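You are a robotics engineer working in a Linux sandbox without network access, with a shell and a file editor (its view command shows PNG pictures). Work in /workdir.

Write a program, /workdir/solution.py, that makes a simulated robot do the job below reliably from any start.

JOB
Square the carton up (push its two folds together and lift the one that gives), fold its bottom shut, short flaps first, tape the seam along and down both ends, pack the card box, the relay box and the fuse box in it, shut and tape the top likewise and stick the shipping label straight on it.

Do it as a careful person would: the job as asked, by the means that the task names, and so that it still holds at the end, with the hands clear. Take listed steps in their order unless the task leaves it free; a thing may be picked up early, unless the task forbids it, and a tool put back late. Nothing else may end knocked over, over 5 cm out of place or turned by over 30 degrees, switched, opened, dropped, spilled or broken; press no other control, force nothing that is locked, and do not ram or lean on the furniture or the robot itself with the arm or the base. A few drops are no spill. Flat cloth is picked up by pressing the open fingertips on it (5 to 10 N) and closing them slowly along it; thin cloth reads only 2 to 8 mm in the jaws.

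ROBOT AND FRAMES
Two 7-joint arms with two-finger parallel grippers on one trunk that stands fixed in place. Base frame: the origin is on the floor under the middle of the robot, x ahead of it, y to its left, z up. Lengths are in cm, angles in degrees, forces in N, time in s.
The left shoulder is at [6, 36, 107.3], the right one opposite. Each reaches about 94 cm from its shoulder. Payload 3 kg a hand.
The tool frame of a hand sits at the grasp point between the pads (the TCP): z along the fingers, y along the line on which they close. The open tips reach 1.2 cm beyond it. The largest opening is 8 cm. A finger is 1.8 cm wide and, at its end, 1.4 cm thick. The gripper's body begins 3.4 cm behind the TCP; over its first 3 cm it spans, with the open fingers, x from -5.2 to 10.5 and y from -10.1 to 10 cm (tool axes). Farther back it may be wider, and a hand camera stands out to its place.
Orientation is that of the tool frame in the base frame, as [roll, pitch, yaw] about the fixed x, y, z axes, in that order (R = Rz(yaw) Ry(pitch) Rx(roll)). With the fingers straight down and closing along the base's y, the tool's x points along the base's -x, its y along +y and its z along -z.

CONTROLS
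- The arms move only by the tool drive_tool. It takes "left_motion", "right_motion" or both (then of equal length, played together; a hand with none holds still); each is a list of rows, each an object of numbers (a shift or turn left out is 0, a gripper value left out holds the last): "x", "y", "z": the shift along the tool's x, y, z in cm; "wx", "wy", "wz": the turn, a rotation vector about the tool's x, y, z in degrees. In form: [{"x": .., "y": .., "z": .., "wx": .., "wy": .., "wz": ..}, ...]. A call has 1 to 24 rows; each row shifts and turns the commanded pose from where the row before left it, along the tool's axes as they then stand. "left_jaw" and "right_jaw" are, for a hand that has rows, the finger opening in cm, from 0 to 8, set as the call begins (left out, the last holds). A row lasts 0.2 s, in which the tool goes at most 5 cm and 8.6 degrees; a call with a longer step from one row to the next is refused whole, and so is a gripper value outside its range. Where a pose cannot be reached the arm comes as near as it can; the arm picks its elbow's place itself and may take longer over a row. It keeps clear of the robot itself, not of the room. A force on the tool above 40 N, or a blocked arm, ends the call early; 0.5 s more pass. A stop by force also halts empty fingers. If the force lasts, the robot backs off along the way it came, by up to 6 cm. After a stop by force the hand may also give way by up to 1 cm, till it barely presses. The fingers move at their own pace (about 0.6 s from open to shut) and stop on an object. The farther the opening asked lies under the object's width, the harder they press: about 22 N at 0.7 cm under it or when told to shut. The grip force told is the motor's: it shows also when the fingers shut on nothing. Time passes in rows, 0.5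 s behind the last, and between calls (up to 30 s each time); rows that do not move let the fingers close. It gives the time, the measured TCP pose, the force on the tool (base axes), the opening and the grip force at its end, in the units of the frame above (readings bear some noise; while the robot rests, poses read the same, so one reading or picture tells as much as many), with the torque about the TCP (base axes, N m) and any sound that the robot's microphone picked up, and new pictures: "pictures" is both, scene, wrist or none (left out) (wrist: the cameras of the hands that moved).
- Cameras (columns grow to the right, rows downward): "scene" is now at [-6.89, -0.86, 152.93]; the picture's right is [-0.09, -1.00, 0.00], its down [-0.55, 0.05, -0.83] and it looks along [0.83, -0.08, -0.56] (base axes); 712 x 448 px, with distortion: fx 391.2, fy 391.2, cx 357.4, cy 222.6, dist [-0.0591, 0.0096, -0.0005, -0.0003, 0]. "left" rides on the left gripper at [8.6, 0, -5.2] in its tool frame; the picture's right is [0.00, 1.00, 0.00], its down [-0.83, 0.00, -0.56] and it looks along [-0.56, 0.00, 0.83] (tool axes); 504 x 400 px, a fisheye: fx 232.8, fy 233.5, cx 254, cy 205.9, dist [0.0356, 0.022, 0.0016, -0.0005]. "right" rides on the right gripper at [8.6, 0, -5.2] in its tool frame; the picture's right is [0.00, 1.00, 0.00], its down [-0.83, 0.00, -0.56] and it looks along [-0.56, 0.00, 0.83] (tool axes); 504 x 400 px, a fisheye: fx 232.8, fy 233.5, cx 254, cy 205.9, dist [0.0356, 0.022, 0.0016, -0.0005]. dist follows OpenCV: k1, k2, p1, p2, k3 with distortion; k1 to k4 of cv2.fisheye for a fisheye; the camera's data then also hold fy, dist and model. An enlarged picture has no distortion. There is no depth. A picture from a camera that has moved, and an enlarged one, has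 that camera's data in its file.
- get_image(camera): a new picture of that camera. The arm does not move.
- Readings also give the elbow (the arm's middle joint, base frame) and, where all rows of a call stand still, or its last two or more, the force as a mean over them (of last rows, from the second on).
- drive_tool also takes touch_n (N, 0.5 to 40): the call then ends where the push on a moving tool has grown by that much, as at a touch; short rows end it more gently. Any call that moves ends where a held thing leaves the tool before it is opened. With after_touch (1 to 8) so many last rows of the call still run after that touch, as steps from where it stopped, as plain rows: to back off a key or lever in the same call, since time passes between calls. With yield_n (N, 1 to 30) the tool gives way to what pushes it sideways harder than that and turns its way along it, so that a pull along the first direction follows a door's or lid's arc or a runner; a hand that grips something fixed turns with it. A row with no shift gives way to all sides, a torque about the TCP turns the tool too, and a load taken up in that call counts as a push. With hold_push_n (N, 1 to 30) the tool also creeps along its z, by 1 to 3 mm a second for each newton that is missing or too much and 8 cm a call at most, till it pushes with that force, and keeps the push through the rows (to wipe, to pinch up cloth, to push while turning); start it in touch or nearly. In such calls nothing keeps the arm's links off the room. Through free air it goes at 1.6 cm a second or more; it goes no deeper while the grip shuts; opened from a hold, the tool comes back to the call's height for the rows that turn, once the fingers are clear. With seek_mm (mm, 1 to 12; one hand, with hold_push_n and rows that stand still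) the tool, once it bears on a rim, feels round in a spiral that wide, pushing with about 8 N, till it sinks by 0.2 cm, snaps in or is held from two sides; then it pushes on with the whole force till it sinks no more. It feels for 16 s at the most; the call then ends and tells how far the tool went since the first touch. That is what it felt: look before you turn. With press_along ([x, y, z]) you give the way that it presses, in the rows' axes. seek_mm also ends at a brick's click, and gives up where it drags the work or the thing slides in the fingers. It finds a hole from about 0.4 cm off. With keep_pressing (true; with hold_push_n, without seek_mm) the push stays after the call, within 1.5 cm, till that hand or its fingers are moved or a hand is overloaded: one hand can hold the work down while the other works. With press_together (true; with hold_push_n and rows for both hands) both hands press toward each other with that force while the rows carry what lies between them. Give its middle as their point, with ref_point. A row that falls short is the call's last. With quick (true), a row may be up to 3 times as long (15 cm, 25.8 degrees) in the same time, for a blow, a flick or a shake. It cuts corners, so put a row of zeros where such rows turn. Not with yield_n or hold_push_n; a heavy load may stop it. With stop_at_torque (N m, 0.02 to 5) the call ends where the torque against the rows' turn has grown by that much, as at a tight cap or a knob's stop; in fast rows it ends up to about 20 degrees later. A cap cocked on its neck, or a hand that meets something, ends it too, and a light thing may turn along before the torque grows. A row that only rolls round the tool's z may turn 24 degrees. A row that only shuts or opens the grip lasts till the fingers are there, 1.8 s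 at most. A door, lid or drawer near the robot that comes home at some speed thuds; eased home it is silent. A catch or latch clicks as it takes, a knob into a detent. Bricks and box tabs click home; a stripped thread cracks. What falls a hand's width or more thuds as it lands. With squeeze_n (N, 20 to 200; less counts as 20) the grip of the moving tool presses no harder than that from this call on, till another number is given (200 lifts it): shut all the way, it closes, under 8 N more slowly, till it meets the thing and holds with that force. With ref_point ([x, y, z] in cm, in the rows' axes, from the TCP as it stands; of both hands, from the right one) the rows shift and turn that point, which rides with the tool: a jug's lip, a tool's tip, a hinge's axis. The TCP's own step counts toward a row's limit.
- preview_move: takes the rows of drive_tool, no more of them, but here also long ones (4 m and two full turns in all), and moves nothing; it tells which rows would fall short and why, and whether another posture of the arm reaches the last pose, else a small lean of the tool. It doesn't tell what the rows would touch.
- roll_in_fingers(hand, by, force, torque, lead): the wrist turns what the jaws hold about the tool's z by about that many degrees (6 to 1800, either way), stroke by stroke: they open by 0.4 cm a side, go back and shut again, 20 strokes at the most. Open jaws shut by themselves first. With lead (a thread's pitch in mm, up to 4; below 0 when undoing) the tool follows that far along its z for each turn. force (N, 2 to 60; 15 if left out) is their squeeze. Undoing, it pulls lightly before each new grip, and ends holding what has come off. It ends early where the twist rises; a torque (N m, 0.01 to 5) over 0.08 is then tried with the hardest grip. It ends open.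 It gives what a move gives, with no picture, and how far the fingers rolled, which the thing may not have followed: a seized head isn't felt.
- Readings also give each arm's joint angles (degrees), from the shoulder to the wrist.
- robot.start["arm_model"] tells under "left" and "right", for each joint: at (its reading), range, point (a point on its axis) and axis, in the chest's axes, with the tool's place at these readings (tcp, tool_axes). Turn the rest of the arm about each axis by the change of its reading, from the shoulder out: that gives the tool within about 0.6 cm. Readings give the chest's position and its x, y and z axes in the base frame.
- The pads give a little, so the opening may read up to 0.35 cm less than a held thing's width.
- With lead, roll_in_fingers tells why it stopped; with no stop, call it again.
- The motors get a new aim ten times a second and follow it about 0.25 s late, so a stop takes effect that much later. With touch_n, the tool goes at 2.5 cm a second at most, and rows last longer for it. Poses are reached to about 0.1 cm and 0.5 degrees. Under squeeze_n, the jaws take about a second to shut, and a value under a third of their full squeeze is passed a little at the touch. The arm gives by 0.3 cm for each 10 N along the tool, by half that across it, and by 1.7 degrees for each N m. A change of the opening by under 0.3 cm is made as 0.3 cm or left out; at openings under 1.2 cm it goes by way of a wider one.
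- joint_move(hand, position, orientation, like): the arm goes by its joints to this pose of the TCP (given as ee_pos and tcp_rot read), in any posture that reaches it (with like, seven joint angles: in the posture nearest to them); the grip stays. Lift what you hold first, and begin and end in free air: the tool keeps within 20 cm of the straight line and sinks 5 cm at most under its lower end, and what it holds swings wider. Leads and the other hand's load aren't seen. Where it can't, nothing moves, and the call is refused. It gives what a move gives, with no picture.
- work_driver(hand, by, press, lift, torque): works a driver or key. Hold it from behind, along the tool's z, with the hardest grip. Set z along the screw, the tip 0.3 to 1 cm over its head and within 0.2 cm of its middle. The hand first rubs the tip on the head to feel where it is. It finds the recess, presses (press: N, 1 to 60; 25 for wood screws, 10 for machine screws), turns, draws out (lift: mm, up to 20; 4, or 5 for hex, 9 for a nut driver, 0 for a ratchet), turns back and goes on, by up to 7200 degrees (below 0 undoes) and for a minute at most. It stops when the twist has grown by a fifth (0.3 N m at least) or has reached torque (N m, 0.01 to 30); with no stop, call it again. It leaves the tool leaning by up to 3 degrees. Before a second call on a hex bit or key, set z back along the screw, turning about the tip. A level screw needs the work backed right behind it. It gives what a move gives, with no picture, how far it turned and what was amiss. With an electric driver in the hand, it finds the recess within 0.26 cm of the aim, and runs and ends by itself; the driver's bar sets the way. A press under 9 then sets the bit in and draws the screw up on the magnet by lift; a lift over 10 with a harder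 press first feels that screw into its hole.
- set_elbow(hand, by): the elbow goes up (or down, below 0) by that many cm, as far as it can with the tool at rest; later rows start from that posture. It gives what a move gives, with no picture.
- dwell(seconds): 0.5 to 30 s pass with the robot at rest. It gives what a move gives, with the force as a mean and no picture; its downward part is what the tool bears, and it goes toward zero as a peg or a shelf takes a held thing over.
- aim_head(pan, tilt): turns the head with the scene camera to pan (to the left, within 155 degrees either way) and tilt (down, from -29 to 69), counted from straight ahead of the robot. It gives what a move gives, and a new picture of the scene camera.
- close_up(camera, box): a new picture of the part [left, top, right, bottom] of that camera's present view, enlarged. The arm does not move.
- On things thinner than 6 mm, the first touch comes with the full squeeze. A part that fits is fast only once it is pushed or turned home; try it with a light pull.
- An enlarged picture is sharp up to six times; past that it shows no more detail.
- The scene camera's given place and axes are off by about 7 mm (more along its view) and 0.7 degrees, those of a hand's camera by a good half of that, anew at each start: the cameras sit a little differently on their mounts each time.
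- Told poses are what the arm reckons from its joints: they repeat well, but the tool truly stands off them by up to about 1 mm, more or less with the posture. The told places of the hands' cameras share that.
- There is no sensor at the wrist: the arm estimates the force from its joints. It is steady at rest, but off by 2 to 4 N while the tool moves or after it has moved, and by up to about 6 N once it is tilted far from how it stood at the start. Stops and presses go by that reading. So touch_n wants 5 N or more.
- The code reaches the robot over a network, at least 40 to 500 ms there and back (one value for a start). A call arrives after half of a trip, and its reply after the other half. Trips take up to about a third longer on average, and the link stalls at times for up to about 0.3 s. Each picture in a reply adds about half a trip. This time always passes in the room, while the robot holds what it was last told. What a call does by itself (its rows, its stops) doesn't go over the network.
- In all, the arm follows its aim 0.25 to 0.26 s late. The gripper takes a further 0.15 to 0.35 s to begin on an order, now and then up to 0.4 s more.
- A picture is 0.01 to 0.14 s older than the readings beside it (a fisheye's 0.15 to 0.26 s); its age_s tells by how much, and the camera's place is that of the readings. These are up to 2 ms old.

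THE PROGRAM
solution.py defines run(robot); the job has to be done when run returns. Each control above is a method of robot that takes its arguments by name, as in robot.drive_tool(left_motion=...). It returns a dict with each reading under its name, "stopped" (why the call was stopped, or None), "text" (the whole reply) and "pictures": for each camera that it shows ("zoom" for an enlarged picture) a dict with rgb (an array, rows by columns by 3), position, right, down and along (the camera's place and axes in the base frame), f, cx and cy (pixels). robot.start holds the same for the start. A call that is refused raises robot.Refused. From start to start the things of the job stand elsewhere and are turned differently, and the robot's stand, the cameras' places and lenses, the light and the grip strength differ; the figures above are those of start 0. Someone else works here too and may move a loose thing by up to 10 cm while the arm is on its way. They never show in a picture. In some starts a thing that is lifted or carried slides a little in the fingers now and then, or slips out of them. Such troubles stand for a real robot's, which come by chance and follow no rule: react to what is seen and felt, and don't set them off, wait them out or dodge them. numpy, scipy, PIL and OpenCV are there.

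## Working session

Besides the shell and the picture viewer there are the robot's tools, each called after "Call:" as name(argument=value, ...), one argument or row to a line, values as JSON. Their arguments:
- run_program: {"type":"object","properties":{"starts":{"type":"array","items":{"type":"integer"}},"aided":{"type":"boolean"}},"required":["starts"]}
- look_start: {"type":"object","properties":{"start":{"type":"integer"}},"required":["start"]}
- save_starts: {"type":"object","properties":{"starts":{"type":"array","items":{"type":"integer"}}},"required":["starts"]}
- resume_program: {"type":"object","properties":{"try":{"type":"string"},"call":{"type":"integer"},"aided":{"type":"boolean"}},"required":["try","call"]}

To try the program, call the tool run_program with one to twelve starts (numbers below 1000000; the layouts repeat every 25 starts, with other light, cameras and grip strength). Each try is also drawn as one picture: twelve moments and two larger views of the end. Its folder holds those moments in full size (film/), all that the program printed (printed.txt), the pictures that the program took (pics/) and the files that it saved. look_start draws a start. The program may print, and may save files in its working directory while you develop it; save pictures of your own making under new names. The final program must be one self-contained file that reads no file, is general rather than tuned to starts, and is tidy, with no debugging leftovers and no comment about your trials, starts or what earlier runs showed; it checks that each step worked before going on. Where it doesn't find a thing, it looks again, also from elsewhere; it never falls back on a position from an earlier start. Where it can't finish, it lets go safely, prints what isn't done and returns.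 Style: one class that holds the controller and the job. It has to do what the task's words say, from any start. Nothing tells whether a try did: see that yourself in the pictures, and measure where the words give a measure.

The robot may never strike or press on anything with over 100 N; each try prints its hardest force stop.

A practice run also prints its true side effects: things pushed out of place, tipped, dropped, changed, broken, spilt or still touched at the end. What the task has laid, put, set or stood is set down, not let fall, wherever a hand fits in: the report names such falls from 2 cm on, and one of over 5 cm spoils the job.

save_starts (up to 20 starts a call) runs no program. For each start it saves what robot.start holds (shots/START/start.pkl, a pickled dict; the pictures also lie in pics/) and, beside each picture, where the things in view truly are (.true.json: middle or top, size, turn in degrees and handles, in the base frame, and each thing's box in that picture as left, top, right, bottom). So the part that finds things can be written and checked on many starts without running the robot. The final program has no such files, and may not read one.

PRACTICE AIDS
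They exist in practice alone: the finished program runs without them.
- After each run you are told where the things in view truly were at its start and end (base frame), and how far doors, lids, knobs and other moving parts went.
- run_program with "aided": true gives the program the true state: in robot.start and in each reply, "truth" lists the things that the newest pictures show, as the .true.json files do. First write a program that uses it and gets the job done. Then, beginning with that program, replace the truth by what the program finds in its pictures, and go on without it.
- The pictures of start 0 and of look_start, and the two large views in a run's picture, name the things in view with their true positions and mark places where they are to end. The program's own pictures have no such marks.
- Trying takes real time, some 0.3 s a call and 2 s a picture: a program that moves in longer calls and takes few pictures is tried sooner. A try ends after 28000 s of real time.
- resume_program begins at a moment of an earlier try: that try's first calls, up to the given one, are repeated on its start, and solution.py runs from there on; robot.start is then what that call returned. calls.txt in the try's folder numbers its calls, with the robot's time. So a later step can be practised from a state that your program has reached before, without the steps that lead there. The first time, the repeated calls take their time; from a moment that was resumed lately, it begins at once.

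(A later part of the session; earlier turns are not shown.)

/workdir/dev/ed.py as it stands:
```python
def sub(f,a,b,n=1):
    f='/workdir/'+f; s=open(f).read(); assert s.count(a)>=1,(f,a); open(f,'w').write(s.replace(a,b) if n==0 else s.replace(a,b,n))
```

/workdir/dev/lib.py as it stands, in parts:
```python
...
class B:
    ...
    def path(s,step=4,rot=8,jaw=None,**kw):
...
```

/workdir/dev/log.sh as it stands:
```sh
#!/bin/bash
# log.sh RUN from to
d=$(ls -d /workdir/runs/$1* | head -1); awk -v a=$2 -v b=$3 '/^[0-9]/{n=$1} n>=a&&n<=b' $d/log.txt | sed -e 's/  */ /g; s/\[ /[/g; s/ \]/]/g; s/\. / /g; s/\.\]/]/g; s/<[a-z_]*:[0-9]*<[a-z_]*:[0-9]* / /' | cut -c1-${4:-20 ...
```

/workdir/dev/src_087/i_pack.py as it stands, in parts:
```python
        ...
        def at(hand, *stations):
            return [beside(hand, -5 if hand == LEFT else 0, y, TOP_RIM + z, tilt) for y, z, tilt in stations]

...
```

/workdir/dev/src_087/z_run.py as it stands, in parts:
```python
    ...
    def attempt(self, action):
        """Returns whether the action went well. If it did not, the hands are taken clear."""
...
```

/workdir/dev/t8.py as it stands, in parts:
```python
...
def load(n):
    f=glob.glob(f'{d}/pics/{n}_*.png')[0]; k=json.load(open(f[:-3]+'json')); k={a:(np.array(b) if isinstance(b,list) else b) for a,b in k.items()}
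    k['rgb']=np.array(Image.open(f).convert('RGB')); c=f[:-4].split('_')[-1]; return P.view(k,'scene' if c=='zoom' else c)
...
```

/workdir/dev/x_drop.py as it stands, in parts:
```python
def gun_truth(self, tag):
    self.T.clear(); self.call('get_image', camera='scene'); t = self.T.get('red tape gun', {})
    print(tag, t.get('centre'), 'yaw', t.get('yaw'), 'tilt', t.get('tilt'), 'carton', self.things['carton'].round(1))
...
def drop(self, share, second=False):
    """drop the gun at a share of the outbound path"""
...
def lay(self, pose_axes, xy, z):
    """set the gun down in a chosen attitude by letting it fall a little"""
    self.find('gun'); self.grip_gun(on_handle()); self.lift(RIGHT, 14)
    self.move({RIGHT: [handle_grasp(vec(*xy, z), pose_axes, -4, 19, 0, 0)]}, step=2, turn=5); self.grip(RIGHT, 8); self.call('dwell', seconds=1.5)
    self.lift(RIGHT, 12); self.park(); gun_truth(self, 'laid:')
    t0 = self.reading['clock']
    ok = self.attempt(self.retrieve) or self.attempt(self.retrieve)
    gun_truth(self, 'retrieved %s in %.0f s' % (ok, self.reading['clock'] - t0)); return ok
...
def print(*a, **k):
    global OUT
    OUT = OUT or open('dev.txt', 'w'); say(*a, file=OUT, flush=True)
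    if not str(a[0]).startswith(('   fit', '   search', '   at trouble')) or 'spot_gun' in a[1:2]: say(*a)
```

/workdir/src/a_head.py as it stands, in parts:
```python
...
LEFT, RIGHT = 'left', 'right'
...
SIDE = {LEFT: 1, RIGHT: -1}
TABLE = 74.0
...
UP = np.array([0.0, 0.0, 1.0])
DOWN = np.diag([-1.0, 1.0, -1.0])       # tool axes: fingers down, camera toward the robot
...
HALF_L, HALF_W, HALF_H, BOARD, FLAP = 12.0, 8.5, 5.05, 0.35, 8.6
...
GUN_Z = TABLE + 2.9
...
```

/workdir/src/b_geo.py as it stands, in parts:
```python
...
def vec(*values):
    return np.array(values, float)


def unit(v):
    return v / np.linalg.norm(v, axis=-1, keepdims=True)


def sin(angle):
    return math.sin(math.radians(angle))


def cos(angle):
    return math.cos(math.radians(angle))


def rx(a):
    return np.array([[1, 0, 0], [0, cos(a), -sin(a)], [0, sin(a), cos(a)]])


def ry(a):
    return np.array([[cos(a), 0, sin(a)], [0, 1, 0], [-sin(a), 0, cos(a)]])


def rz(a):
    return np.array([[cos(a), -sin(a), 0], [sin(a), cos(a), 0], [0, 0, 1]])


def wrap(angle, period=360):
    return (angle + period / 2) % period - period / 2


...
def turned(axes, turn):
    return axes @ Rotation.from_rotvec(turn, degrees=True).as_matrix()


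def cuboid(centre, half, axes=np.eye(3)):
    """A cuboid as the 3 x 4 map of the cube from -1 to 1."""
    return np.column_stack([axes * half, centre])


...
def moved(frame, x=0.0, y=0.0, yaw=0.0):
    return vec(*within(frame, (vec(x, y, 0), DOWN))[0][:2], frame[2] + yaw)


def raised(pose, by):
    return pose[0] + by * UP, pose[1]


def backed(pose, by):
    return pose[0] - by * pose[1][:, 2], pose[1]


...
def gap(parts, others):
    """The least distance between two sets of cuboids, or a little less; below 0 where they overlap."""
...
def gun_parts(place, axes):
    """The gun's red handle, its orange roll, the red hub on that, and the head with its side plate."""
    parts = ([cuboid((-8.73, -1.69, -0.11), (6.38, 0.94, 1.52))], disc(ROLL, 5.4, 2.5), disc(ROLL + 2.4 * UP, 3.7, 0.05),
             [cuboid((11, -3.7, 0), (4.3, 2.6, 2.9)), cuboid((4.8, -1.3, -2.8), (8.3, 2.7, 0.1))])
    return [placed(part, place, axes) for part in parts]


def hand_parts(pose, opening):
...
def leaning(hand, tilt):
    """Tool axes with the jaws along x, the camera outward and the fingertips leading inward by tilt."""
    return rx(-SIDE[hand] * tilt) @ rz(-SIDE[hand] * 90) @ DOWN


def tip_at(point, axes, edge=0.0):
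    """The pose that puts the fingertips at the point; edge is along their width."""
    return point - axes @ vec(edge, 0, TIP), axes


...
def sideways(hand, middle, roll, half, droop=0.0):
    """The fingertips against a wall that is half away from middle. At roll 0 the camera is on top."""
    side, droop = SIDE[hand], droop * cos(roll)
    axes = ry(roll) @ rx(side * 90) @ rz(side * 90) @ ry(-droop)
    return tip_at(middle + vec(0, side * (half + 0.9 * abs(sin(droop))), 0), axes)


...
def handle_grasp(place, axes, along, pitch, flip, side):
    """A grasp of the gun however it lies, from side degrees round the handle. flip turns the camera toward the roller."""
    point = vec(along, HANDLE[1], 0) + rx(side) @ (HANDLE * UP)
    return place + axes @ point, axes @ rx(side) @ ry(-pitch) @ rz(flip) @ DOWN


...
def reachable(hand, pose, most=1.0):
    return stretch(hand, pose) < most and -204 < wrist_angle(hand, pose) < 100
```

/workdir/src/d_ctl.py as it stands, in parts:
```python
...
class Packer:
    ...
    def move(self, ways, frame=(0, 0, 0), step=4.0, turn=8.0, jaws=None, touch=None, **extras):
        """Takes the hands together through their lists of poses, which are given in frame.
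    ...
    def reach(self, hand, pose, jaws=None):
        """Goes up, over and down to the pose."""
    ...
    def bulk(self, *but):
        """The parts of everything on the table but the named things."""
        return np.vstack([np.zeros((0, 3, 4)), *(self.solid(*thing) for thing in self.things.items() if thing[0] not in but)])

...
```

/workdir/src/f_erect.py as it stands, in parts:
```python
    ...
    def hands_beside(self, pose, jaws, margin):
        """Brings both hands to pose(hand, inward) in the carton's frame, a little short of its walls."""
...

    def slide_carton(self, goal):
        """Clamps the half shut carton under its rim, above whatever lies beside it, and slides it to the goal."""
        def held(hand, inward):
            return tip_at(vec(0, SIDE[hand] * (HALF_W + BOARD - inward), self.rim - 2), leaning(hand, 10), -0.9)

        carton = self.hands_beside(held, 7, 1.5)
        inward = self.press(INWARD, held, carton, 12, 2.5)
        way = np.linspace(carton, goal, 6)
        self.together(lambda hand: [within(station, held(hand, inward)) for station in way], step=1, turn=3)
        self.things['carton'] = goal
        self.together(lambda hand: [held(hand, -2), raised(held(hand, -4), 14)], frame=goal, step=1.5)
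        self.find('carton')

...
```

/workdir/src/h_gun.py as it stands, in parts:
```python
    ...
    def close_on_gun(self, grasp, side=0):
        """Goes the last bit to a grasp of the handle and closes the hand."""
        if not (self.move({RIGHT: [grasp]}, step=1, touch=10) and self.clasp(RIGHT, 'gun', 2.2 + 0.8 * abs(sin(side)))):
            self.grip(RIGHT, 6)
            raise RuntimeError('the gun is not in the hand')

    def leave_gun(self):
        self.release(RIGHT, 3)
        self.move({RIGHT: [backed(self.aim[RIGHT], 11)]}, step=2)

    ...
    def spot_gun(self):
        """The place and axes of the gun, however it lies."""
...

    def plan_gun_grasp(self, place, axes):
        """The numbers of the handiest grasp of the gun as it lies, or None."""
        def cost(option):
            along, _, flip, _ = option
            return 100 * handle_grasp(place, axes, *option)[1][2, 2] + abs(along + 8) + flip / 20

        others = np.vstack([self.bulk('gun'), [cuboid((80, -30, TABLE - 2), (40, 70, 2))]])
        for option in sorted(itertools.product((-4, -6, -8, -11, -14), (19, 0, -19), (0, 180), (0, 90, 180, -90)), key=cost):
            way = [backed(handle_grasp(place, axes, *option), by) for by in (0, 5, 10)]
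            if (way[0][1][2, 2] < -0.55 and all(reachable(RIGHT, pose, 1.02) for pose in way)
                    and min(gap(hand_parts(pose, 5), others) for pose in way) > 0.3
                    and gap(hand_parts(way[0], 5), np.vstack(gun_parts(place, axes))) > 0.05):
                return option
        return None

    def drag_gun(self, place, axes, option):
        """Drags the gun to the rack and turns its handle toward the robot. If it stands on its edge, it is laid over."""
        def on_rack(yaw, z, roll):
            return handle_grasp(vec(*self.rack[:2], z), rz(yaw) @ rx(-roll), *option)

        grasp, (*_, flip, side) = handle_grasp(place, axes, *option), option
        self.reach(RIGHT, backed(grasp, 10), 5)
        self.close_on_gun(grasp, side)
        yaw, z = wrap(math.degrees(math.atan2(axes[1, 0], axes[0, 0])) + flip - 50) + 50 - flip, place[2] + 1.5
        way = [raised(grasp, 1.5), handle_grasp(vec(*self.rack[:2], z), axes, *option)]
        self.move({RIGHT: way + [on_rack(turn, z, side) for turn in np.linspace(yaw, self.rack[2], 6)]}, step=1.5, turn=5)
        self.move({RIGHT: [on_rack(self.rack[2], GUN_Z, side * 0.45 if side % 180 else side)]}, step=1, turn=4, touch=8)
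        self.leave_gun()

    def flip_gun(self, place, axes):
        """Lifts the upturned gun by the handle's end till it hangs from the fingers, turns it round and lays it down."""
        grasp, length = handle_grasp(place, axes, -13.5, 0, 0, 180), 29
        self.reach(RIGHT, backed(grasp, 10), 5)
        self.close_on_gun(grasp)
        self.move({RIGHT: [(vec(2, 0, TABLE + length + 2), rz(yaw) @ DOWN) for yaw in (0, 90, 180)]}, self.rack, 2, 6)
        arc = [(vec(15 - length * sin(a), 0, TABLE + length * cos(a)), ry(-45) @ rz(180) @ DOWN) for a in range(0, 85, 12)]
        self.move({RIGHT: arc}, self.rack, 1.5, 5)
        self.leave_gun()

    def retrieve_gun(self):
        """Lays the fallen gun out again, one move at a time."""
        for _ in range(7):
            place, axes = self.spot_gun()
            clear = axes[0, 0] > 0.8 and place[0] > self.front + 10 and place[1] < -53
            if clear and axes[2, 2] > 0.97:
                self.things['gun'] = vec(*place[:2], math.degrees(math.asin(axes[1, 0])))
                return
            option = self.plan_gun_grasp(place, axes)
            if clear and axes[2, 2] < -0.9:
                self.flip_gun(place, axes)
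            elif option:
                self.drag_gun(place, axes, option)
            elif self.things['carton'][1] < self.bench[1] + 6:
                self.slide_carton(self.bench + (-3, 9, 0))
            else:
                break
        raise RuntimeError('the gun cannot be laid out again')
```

Call:
resume_program(
  try="088_start24",
  call=173,
  aided=true,
)

```text
start 24: the program ran to its end; ended at 414 s after 80 calls; force stops 0; side effects: none; picture: runs/090_start24/film.png
truly, at the start (base frame, cm): card box middle [70.6, 7.2, 75.8], turned 88.0 degrees; carton inside top [70.7, -14.7, 82.8], turned -105.0 degrees; relay box middle [73.9, 23.4, 75.4], turned -90.0 degrees; fuse box middle [61.6, 9.1, 75.6], turned 106.0 degrees; shipping label middle [88.4, 10.6, 81.5], turned -101.0 degrees; carton back bottom flap middle [61.7, -29.9, 75.2], turned to 0.0 degrees (shut 90.0, open 0.0); carton right bottom flap middle [61.2, -33.4, 74.5], turned to -0.0 degrees (shut 90.0, open 0.0); carton back wall middle [70.8, -32.3, 75.2], turned to 178.0 degrees (shut 90.0, open 0.0); carton front bottom flap middle [66.0, -13.5, 74.2], turned to 0.0 degrees (shut 90.0, open 0.0); carton left bottom flap middle [67.3, -10.2, 74.9], turned to 0.0 degrees (shut 90.0, open 0.0); carton left wall middle [76.0, -12.5, 74.9], turned to 2.0 degrees (shut 90.0, open 0.0); carton back top flap middle [79.8, -34.7, 75.2], turned to 0.0 degrees (shut 90.0, open 0.0); carton front top flap middle [84.1, -18.2, 74.2], turned to 0.0 degrees (shut 90.0, open 0.0); carton left top flap middle [84.7, -14.7, 74.9], turned to 0.0 degrees (shut 90.0, open 0.0)
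truly, at the end (base frame, cm): carton middle [68.6, -2.8, 87.6], turned 174.0 degrees; card box middle [62.4, 24.1, 75.8], turned 0.0 degrees; carton inside top [67.6, -11.4, 92.1], turned 174.0 degrees; relay box middle [73.9, 23.4, 75.4], turned -90.0 degrees; fuse box middle [71.4, 10.5, 75.6], turned 90.0 degrees; shipping label middle [88.4, 10.6, 81.5], turned -101.0 degrees
truly, parts that move: carton back bottom flap turns from 90 (shut) to 0 (open) degrees: 0 at the start, 0 to 46.1 on the way, 45.7 at the end; carton right bottom flap turns from 90 (shut) to 0 (open) degrees: -0 at the start, -0 to 88 on the way, 87.5 at the end; carton back wall turns from 90 (shut) to 0 (open) degrees: 178 at the start, 89.5 to 178 on the way, 90.7 at the end; carton front bottom flap turns from 90 (shut) to 0 (open) degrees: 0 at the start, 0 to 45.4 on the way, 44.8 at the end; carton left bottom flap turns from 90 (shut) to 0 (open) degrees: 0 at the start, 0 to 87.6 on the way, 87.5 at the end; carton left wall turns from 90 (shut) to 0 (open) degrees: 2 at the start, 2 to 90.5 on the way, 89.3 at the end; carton back top flap turns from 90 (shut) to 0 (open) degrees: 0 at the start, -0.1 to 0.3 on the way, 0.3 at the end; carton front top flap turns from 90 (shut) to 0 (open) degrees: 0 at the start, 0 to 1.9 on the way, 1.9 at the end
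  #184 lay:1751<EXP:1763 ['the right wrist leant on something, up to 11 N']
  #185 grip:629<lay:1751 ['the right wrist leant on something, up to 16 N']
  #186 lay:1751<EXP:1763 ['the right wrist leant on something, up to 16 N']
  #187 lift:626<lay:1752 ['the right wrist leant on something, up to 17 N']
laid: None yaw None tilt None carton [ 66.8 -20.1  -5.2]
   fit spot_gun s+r+r+r [-0.5  0.4  0.4  6.9  0.7  0.4] 0.76 
  spot [ 79.8 -57.9  82.8] [-90.  48. -14.] option None
   fit spot_gun s+r+r+r [-0.5  0.4  0.3  2.9  1.7  1.2] 0.76 
  spot [ 79.8 -57.9  82.7] [-90.  48. -13.] option None
Trouble: the gun cannot be laid out again
   fit spot_gun s+r+r+r [-0.4  0.5  0.5  2.8  2.1  0.3] 0.77 
  spot [ 79.8 -57.9  82.8] [-90.  48. -14.] option None
Trouble: the gun cannot be laid out again
retrieved False in 86 s None yaw None tilt None carton [ 67.4 -11.5  -6.4]
== 0 exp: call 253 t 414 real 94 
end at stage 1
```

```bash
cd /workdir; cat > dev/fits.py <<'E'
# fits.py RUN n [k]: the n-th last multi-view fit, cropped round the overlay
import cv2,glob,numpy as np,sys
d=sorted(glob.glob(f'/workdir/runs/{sys.argv[1]}*'))[0]
ids=[f[:-6] for f in sorted(glob.glob(d+'/fit*_3.jpg'))]
rows=[]
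for n in sys.argv[2:]:
    ims=[]
    for f in sorted(glob.glob(ids[int(n)]+'_?.jpg'))[:4]:
        im=cv2.imread(f); b,g,r=np.moveaxis(im.astype(int),-1,0); m=((g>200)&(r<90)&(b<90))|((r>220)&(g<50)&(b<50)); ys,xs=np.nonzero(m)
        if len(xs)<5: xs,ys=np.array([0,im.shape[1]]),np.array([0,im.shape[0]])
        cx,cy,h=(xs.min()+xs.max())//2,(ys.min()+ys.max())//2,int(max(np.ptp(xs),np.ptp(ys))*.75+15)
        ims.append(cv2.resize(cv2.getRectSubPix(im,(2*h,2*h),(float(cx),float(cy))),(300,300),interpolation=cv2.INTER_CUBIC))
    rows.append(np.hstack(ims))
cv2.imwrite('/workdir/pics/s.png',np.vstack(rows))
E
python3 dev/fits.py 090 0
```

```text
(no output)
```

View /workdir/pics/s.png

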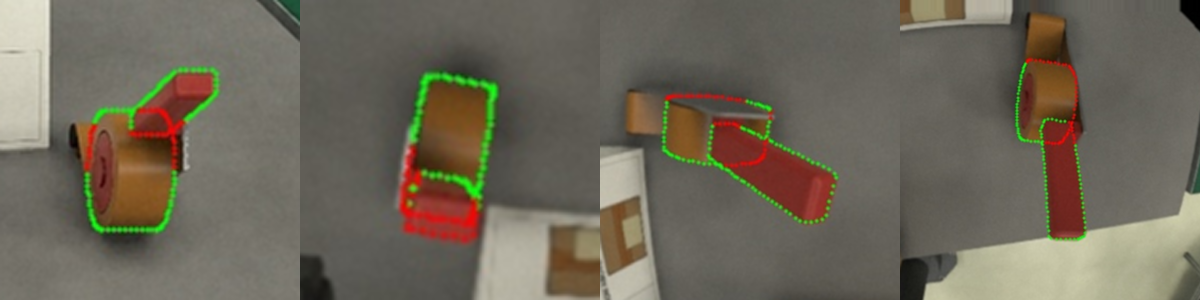

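```bash
cd /workdir; dev/log.sh 090 200 228 230 | grep -v " j " | sed 's/ M\[[^]]*\]//g; s/ q\[[^]]*\]*//g'; python3 -c "
import pickle;at,h=pickle.load(open('runs/090_start24/at.pkl','rb'));s=at[max(at)];print(s['bench'],s['front'])"
```

```text
203 d reach:674 l [68.7 -1.3 107.9] F[1 1 1] w6.97
205 d reach:674 r [65.1 -39 107.9] F[-1 0 -0] w7.00
210 d hands_beside:1092 l [68 -8.8 97.8] F[2 -2 -2] w6.97 | r [65.8 -31.6 97.7] F[-1 1 0] w7.00
211 d hands_beside:1093 l [68.1 -8.8 91.8] F[-0 -2 -0] w6.97 | r [65.8 -31.6 91.7] F[-1 0 -1] w7.00
212 d press:694 l [67.9 -10.3 91.7] F[-0 -0 -1] w6.97 | r [65.9 -30.1 91.8] F[-2 0 1] w7.00
213 d press:694 l [68 -10.4 91.7] F[1 8 -2] w6.97 | r [66 -30 91.8] F[-2 -8 0] w7.00
214 d press:694 l [68 -10.4 91.7] F[2 10 -2] w6.97 | r [66 -30 91.8] F[-2 -9 0] w7.00
215 d press:694 l [68 -10.4 91.6] F[2 11 0] w6.97 | r [66.1 -30 91.8] F[-2 -11 0] w7.00
216 d slide_carton:1121 l [65.8 -1.2 91.6] F[0 12 0] w6.97 | r [63.6 -20.8 91.8] F[-2 -12 -0] w7.00
217 d slide_carton:1123 l [66.2 2.8 105.7] F[0 -2 -1] w6.97 | r [63.1 -24.8 105.8] F[-1 -0 -0] w7.00
218 d reach:668 l [66.1 2.9 107.8] F[0 -0 -1] w6.97
220 d reach:668 r [63.1 -24.8 107.9] F[-1 0 0] w7.00
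[ 67.6  -20.    -6.27] 54.8
```

```bash
cd /workdir; python3 - <<'E'
import sys; sys.path.insert(0,'dev')
from ed import sub
sub('src/f_erect.py','''    def slide_carton(self, goal):
        """Clamps the half shut carton under its rim, above whatever lies beside it, and slides it to the goal."""
        def held(hand, inward):
            return tip_at(vec(0, SIDE[hand] * (HALF_W + BOARD - inward), self.rim - 2), leaning(hand, 10), -0.9)

        carton = self.hands_beside(held, 7, 1.5)
''','''    def slide_carton(self, goal, from_above=False):
        """Clamps the half shut carton and slides it. From above, the hands pass over the gun, but only push sideways."""
        def held(hand, inward):
            if from_above:
                return tip_at(vec(0, SIDE[hand] * (HALF_W + BOARD - inward), self.rim - 2), leaning(hand, 10), -0.9)
            return sideways(hand, vec(0, 0, self.rim - 3.3), 0, HALF_W + BOARD - inward, 8)

        carton = self.hands_beside(held, 7, 2)
''')
sub('src/f_erect.py','raised(held(hand, -4), 14)], frame=goal, step=1.5)','raised(held(hand, -7.5), 18)], frame=goal, step=2)')
s=open('src/h_gun.py').read()
a=s.index('    def plan_gun_grasp'); b=s.index('    def flip_gun'); c=s.index('    def retrieve_gun')
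s=s[:a]+'''    def plan_gun_grasp(self, place, axes):
        """The numbers of the handiest grasp of the gun as it lies, or None."""
        def cost(option):
            along, _, flip, _ = option
            return 100 * handle_grasp(place, axes, *option)[1][2, 2] + abs(along + 8) + flip / 20

        pitches, sides = ((19, 0, -19), (0, 180)) if abs(axes[2, 2]) > 0.4 else ((70, 45, 19, 0, -19), (90, -90))
        others = np.vstack([self.bulk('gun'), [cuboid((80, -30, TABLE - 2), (40, 70, 2))]])
        for option in sorted(itertools.product((-4, -6, -8, -11, -14), pitches, (0, 180), sides), key=cost):
            way = [backed(handle_grasp(place, axes, *option), by) for by in (0, 5, 10)]
            if (way[0][1][2, 2] < -0.55 and all(reachable(RIGHT, pose, 1.02) for pose in way)
                    and min(gap(hand_parts(pose, 5), others) for pose in way) > 0.3
                    and gap(hand_parts(way[0], 5), np.vstack(gun_parts(place, axes))) > 0.05):
                return option
        return None

    def grasp_gun(self, place, axes, option):
        grasp = handle_grasp(place, axes, *option)
        self.reach(RIGHT, backed(grasp, 10), 5)
        self.close_on_gun(grasp, option[3])
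        return grasp

    def lay_gun_over(self, place, axes, option):
        """Tips the gun off its edge: onto its plate, unless the carton is on that side."""
        point, tool = self.grasp_gun(place, axes, option)
        way = unit(axes[:, 2] * (1, 1, 0)) * (1 if axes[1, 2] < -0.3 and place[1] > -52 else -1)
        pivot, turn = vec(*place[:2], TABLE) + 2.9 * way, turned(np.eye(3), 42 * np.cross(UP, way))
        self.move({RIGHT: [(pivot + turn @ (point - pivot), turn @ tool)]}, step=1, turn=4, touch=12)
        self.leave_gun()

    def drag_gun(self, place, axes, option):
        """Drags the gun to the rack and turns its handle toward the robot."""
        def on_rack(z, gun):
            return handle_grasp(vec(*self.rack[:2], z), gun, *option)

        grasp, (*_, flip, side) = self.grasp_gun(place, axes, option), option
        yaw = wrap(math.degrees(math.atan2(axes[1, 0], axes[0, 0])) + flip - 50) + 50 - flip
        turns = [axes] + [rz(turn) @ rx(side) for turn in np.linspace(yaw, self.rack[2], 6)]
        self.move({RIGHT: [raised(grasp, 1.5)] + [on_rack(place[2] + 1.5, turn) for turn in turns]}, step=1.5, turn=5)
        self.move({RIGHT: [on_rack(GUN_Z, turns[-1])]}, step=1, touch=8)
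        self.leave_gun()

    def flip_gun(self, place, axes):
        """Lifts the upturned gun by the handle's end till it hangs from the fingers, turns it round and lays it down."""
        self.grasp_gun(place, axes, (-13.5, 0, 0, 180))
        self.move({RIGHT: [(vec(2, 0, TABLE + 31), rz(yaw) @ DOWN) for yaw in (0, 90, 180)]}, self.rack, 2, 6)
        arc = [(vec(15 - 29 * sin(a), 0, TABLE + 29 * cos(a)), ry(-45) @ rz(180) @ DOWN) for a in range(0, 85, 12)]
        self.move({RIGHT: arc}, self.rack, 1.5, 5)
        self.leave_gun()

    def retrieve_gun(self):
        """Lays the fallen gun out again, one move at a time. If the hand has no room, the carton is moved aside."""
        for _ in range(7):
            place, axes = self.spot_gun()
            clear = axes[0, 0] > 0.8 and place[0] > self.front + 10 and place[1] < -53
            if clear and axes[2, 2] > 0.97:
                self.things['gun'] = vec(*place[:2], math.degrees(math.asin(axes[1, 0])))
                return
            option = self.plan_gun_grasp(place, axes)
            aside = [goal for goal in (moved(self.things['carton'], 0, y) for y in (9, 7, 5, 3))
                     if goal[1] < self.bench[1] + 11 and gap(self.carton(goal), self.bulk('carton', 'gun')) > 0.3]
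            if clear and axes[2, 2] < -0.9:
                self.flip_gun(place, axes)
            elif option:
                (self.lay_gun_over if option[3] % 180 else self.drag_gun)(place, axes, option)
            elif aside:
                self.slide_carton(aside[0], from_above=True)
            else:
                break
        raise RuntimeError('the gun cannot be laid out again')
'''
open('src/h_gun.py','w').write(s)
E
grep -n "^18[5-9]\|^19[0-2]" runs/090_start24/log.txt | cut -c1-70; tail -3 runs/090_start24/calls.txt | cut -c1-100
(cat dev/x_drop.py; cat <<'E'
def EXP(self):
    self.rack = vec(self.front + 14, -60, -15)
    ok = self.attempt(self.retrieve); gun_truth(self, 'retrieved %s' % ok); self.slide_carton(self.bench); print(self.things['carton'])
    ok and lay(self, rx(150), (72, -62), 95) and drop(self, 0.5) and drop(self, 0.75) and drop(self, 1.0)
E
) | python3 dev/build.py exp 090 250
```

```text
10:185 d grip:629<lay:1751<EXP:1763 r [ 68.  -61.3  91.7] F[-4.  2.  1
12:187 d lift:626<lay:1752<EXP:1763 r [ 68.  -61.2 103.5] F[-3.  2.  0
14:188 d reach:668<visit:679<park:683 r [ 68.  -61.2 107.9] F[-3.  4. 
15:189 j swing:654<reach:669<visit:679 r [ 42. -60. 110.] F[-0.  1.  0
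251 409.6 s joint_move
252 413.7 s joint_move
253 413.8 s get_image
resume 090_start24 call 250
1779 lines
```

Call:
resume_program(
  try="090_start24",
  call=250,
  aided=true,
)

```text
start 24: the program ran to its end; ended at 562 s after 87 calls; force stops 0; side effects: none; picture: runs/091_start24/film.png
truly, at the start (base frame, cm): card box middle [70.6, 7.2, 75.8], turned 88.0 degrees; carton inside top [70.7, -14.7, 82.8], turned -105.0 degrees; relay box middle [73.9, 23.4, 75.4], turned -90.0 degrees; fuse box middle [61.6, 9.1, 75.6], turned 106.0 degrees; shipping label middle [88.4, 10.6, 81.5], turned -101.0 degrees; carton back bottom flap middle [61.7, -29.9, 75.2], turned to 0.0 degrees (shut 90.0, open 0.0); carton right bottom flap middle [61.2, -33.4, 74.5], turned to -0.0 degrees (shut 90.0, open 0.0); carton back wall middle [70.8, -32.3, 75.2], turned to 178.0 degrees (shut 90.0, open 0.0); carton front bottom flap middle [66.0, -13.5, 74.2], turned to 0.0 degrees (shut 90.0, open 0.0); carton left bottom flap middle [67.3, -10.2, 74.9], turned to 0.0 degrees (shut 90.0, open 0.0); carton left wall middle [76.0, -12.5, 74.9], turned to 2.0 degrees (shut 90.0, open 0.0); carton back top flap middle [79.8, -34.7, 75.2], turned to 0.0 degrees (shut 90.0, open 0.0); carton front top flap middle [84.1, -18.2, 74.2], turned to 0.0 degrees (shut 90.0, open 0.0); carton left top flap middle [84.7, -14.7, 74.9], turned to 0.0 degrees (shut 90.0, open 0.0)
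truly, at the end (base frame, cm): carton middle [68.6, -2.8, 87.6], turned 174.0 degrees; card box middle [62.4, 24.1, 75.8], turned 0.0 degrees; carton inside top [67.6, -11.4, 92.1], turned 174.0 degrees; relay box middle [73.9, 23.4, 75.4], turned -90.0 degrees; fuse box middle [71.4, 10.5, 75.6], turned 90.0 degrees; shipping label middle [88.4, 10.6, 81.5], turned -101.0 degrees; carton front bottom flap middle [68.2, -5.8, 95.8], turned to 44.8 degrees (shut 90.0, open 0.0); red tape gun middle [79.1, -59.4, 82.7], turned 40.0 degrees; carton left bottom flap middle [75.4, -12.2, 92.5], turned to 87.5 degrees (shut 90.0, open 0.0); carton right bottom flap middle [59.7, -10.6, 92.5], turned to 87.5 degrees (shut 90.0, open 0.0); carton back bottom flap middle [66.9, -17.0, 95.7], turned to 45.7 degrees (shut 90.0, open 0.0); carton left wall middle [79.7, -12.7, 87.6], turned to 89.3 degrees (shut 90.0, open 0.0); carton right wall middle [55.4, -10.1, 87.6], turned to 89.3 degrees (shut 90.0, open 0.0); carton front top flap middle [68.5, -2.9, 78.3], turned to 1.9 degrees (shut 90.0, open 0.0); carton back wall middle [66.5, -20.0, 87.6], turned to 90.7 degrees (shut 90.0, open 0.0); carton left top flap middle [79.7, -12.7, 78.7], turned to 0.0 degrees (shut 90.0, open 0.0)
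truly, parts that move: carton back bottom flap turns from 90 (shut) to 0 (open) degrees: 0 at the start, 0 to 46.1 on the way, 45.7 at the end; carton right bottom flap turns from 90 (shut) to 0 (open) degrees: -0 at the start, -0 to 88 on the way, 87.5 at the end; carton back wall turns from 90 (shut) to 0 (open) degrees: 178 at the start, 89.5 to 178 on the way, 90.7 at the end; carton front bottom flap turns from 90 (shut) to 0 (open) degrees: 0 at the start, 0 to 45.4 on the way, 44.8 at the end; carton left bottom flap turns from 90 (shut) to 0 (open) degrees: 0 at the start, 0 to 87.6 on the way, 87.5 at the end; carton left wall turns from 90 (shut) to 0 (open) degrees: 2 at the start, 2 to 90.5 on the way, 89.3 at the end; carton back top flap turns from 90 (shut) to 0 (open) degrees: 0 at the start, -0.1 to 0.3 on the way, 0.3 at the end; carton front top flap turns from 90 (shut) to 0 (open) degrees: 0 at the start, 0 to 1.9 on the way, 1.9 at the end
   fit spot_gun s+r+r+r [-0.7  0.5  0.4  3.5  1.2  1.9] 0.76 
  spot [ 79.8 -57.9  82.7] [-90.  48. -14.] option (-8, 45, 0, 90)
  #268 lay_gun_over:1253<retrieve_gun:1290 stopped in row 4 (right hand): the force on the tool changed by as much as was asked; the commanded pose now l
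   fit spot_gun s+r+r+r [-0.1  0.4  0.5  0.7 -0.6 -0.2] 0.78 
  spot [ 79.3 -58.   82.7] [-91.  48.   2.] option (-8, 45, 0, 90)
  #288 lay_gun_over:1253<retrieve_gun:1290 stopped in row 4 (right hand): the force on the tool changed by as much as was asked; the commanded pose now l
   fit spot_gun s+r+r+r [-0.5  0.7  0.5 -4.6  2.   1.8] 0.79 
  spot [ 79.2 -58.5  82.7] [-90.  48.  14.] option (-8, 45, 0, 90)
  #308 lay_gun_over:1253<retrieve_gun:1290 stopped in row 4 (right hand): the force on the tool changed by as much as was asked; the commanded pose now l
  #310 leave_gun:1190<lay_gun_over:1254 ['right hand out of reach, approached as far as the arm can: row 6 (row 6: the arm is stretched; short by 0.6 cm and 0.0 degrees)']
   fit spot_gun s+r+r+r [-0.5  0.5  0.5  2.3  1.2  1.1] 0.73 
  spot [ 78.9 -58.9  82.7] [-91.  48.  29.] option (-8, 45, 0, 90)
  #328 lay_gun_over:1253<retrieve_gun:1290 stopped in row 4 (right hand): the force on the tool changed by as much as was asked; the commanded pose now l
  #330 leave_gun:1190<lay_gun_over:1254 ['right hand out of reach, approached as far as the arm can: row 5 (row 5: the arm is stretched; short by 1.9 cm and 0.0 degrees)']
Trouble: the right hand fell short
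  #332 let_go:710<let_go:1653 ['right hand out of reach, approached as far as the arm can: row 2 (row 2: the arm is stretched; short by 0.9 cm and 0.0 degrees)']
The hands are not clear: the left hand fell short
retrieved False [79.1, -59.4, 82.7] yaw 40.0 tilt 90 carton [ 67.4 -11.5  -6.4]
FAILED exp RuntimeError('the right hand fell short') [('slide_carton', 1120), ('hands_beside', 1089), ('reach', 668), ('move', 615)]
bw=91 fb=45 lb=88 rb=88 bb=46 lw=89 rw=89 ft=2 lt=0
end at stage 5
```

```bash
cd /workdir; dev/log.sh 091 264 270 200; dev/log.sh 091 326 340 200; cat dev/kin.py | head -40
```

```text
264 j swing:654 r [75.6 -56.8 107.9] F[-1 2 0] M[-0.27, 0.08, -0.07] w7.00 q[-14 38 -3 62 2 84 -4]
265 d reach:674 r [76.5 -57.1 100] F[-2 0 0] M[-0.02, -0.18, -0.05] w4.99 q[-16 41 -1 67 0 75 -3]
266 d close_on_gun:1184 r [76 -57 89.9] F[-0 0 0] M[-0.16, -0.02, 0.1] w4.99 q[-16 45 -1 75 0 62 -4]
267 d grip:629 r [76 -57 89.9] F[-0 -0 0] M[-0.14, -0.01, 0.07] w3.40 q[-16 45 -1 76 0 62 -4]
268 d lay_gun_over:1253 r [75.3 -59.8 90.1] F[-1 -1 -0] M[0.06, -0.13, 0.02] w3.40 q[-23 47 3 73 8 65 -12]
 > stopped in row 4 (right hand): the force on the tool changed by as much as was asked; the commanded pose now lies on the row's line, as far along as the tool got
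269 d grip:629 r [75.3 -59.7 90.1] F[-0 0 -1] M[-0.03, -0.06, 0.02] w6.40 q[-23 47 3 73 8 65 -12]
270 d leave_gun:1190 r [75.5 -61.8 100.8] F[-1 1 0] M[-0.21, -0.15, 0.08] w6.40 q[-24 44 3 62 8 79 -11]
326 d close_on_gun:1184 r [75.5 -60.8 89.9] F[-2 -0 1] M[-0.02, -0.09, 0.11] w4.99 q[-18 46 -2 75 -1 61 -48]
327 d grip:629 r [75.5 -60.8 89.9] F[-2 -1 1] M[0.01, -0.04, 0.08] w3.40 q[-18 46 -2 75 -1 61 -48]
328 d lay_gun_over:1253 r [76.7 -63 90] F[-2 1 -1] M[-0.08, -0.06, -0.03] w3.40 q[-22 58 1 52 3 79 -52]
 > right hand out of reach, approached as far as the arm can: row 4 (row 4: the arm is stretched; short by 0.4 cm and 1.0 degrees)
 > stopped in row 4 (right hand): the force on the tool changed by as much as was asked; the commanded pose now lies on the row's line, as far along as the tool got
329 d grip:629 r [76.7 -63 90] F[-2 0 -0] M[-0.07, -0.09, -0.08] w6.40 q[-22 58 0 51 3 79 -52]
330 d leave_gun:1190 r [77.4 -63.7 97.2] F[-2 1 -1] M[-0.13, -0.14, 0.03] w6.40 q[-22 66 1 26 3 96 -52]
 > right hand out of reach, approached as far as the arm can: row 5 (row 5: the arm is stretched; short by 1.9 cm and 0.0 degrees)
332 d let_go:710 l [42 52 111.6] F[2 -1 -1] M[0.02, 0.28, -0.19] w6.97 q[-22 -29 -2 141 -1 68 -23] | r [77.2 -63.7 97.9] F[-1 1 -1] M[-0.16, -0.04, 0.17] w6.40 q[-23 63 3 32 1 94 -51]
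 > right hand out of reach, approached as far as the arm can: row 2 (row 2: the arm is stretched; short by 0.9 cm and 0.0 degrees)
334 j swing:654 l [69.6 7.6 107.9] F[2 -1 -1] M[0.04, 0.25, -0.03] w6.97 q[22 27 2 80 -1 73 -66]
335 d reach:674 l [69.6 7.6 107.9] F[1 -2 -2] M[0.2, 0.06, -0.02] w6.97 q[22 27 2 80 -1 73 -65]
336 d reach:668 r [70.7 -61.1 103.7] F[-0 -0 -1] M[-0.01, -0.09, 0.1] w6.40 q[-24 34 3 72 2 82 -52]
import sys; sys.path.insert(0,'/workdir/dev')
from lib import *
import pickle
AM=pickle.load(open('/workdir/shots/0/start.pkl','rb'))['arm_model']; CH=V(0,0,107.3)
def rv(a,t):
    K=np.array([[0,-a[2],a[1]],[a[2],0,-a[0]],[-a[1],a[0],0]]); return np.eye(3)+math.sin(t)*K+(1-math.cos(t))*K@K
def fk(h,q):
    m=AM[h]; R=np.eye(3); t=np.zeros(3); pts=[];ax=[]
    for i in range(7):
        a=unit(m['axis'][i]); p=np.array(m['point'][i]); pts.append(R@p+t+CH); ax.append(R@a)
        Q=rv(a,math.radians(q[i]-m['at'][i])); t=t+R@(p-Q@p); R=R@Q
    return R@np.array(m['tcp'])+t+CH, R@np.array(m['tool_axes']).T, np.array(pts), np.array(ax)
def ik(h,p,R,q0=None,it=150,null=.15):
    m=AM[h]; lo,hi=np.array(m['range']).T; q=np.array(m['at'] if q0 is None else q0,float); mid=(lo+hi)/2
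    for k in range(it):
        pp,RR,pts,ax=fk(h,q); e=np.r_[p-pp,20*Rot.from_matrix(R@RR.T).as_rotvec()]
        J=np.vstack([np.cross(ax,pp-pts).T,20*ax.T]); Jp=J.T@np.linalg.inv(J@J.T+4*np.eye(6))
        s=(q-mid)/((hi-lo)/2); g=-s**7*(null if k<it-30 else 0)
        dq=np.degrees(Jp@e+(np.eye(7)-np.linalg.pinv(J)@J)@g); dq*=min(1,8/max(1e-9,abs(dq).max())); q=np.clip(q+dq,lo,hi)
        if abs(dq).max()<.01 and np.linalg.norm(e)<.02: break
    pp,RR,pts,ax=fk(h,q); return q,np.linalg.norm(p-pp),ang(R,RR),pts
def show(h,ways,q=None,n=6,tag=''):
    q=np.array(AM[h]['at'] if q is None else q,float)
    for p,R in ways:
        p0,R0=fk(h,q)[:2]; r=Rot.from_matrix(R0.T@R).as_rotvec()
        for j in range(1,n+1): q,e,a,pts=ik(h,p0+(np.array(p)-p0)*j/n,R0@Rot.from_rotvec(r*j/n).as_matrix(),q,it=60 if j<n else 150)
        print(tag,h[0],np.round(p,0),'q',np.round(q).astype(int),'err %.1f %.0f'%(e,a),'elb',np.round(pts[3]).astype(int),'wr',np.round(pts[4]).astype(int))
    return q
```

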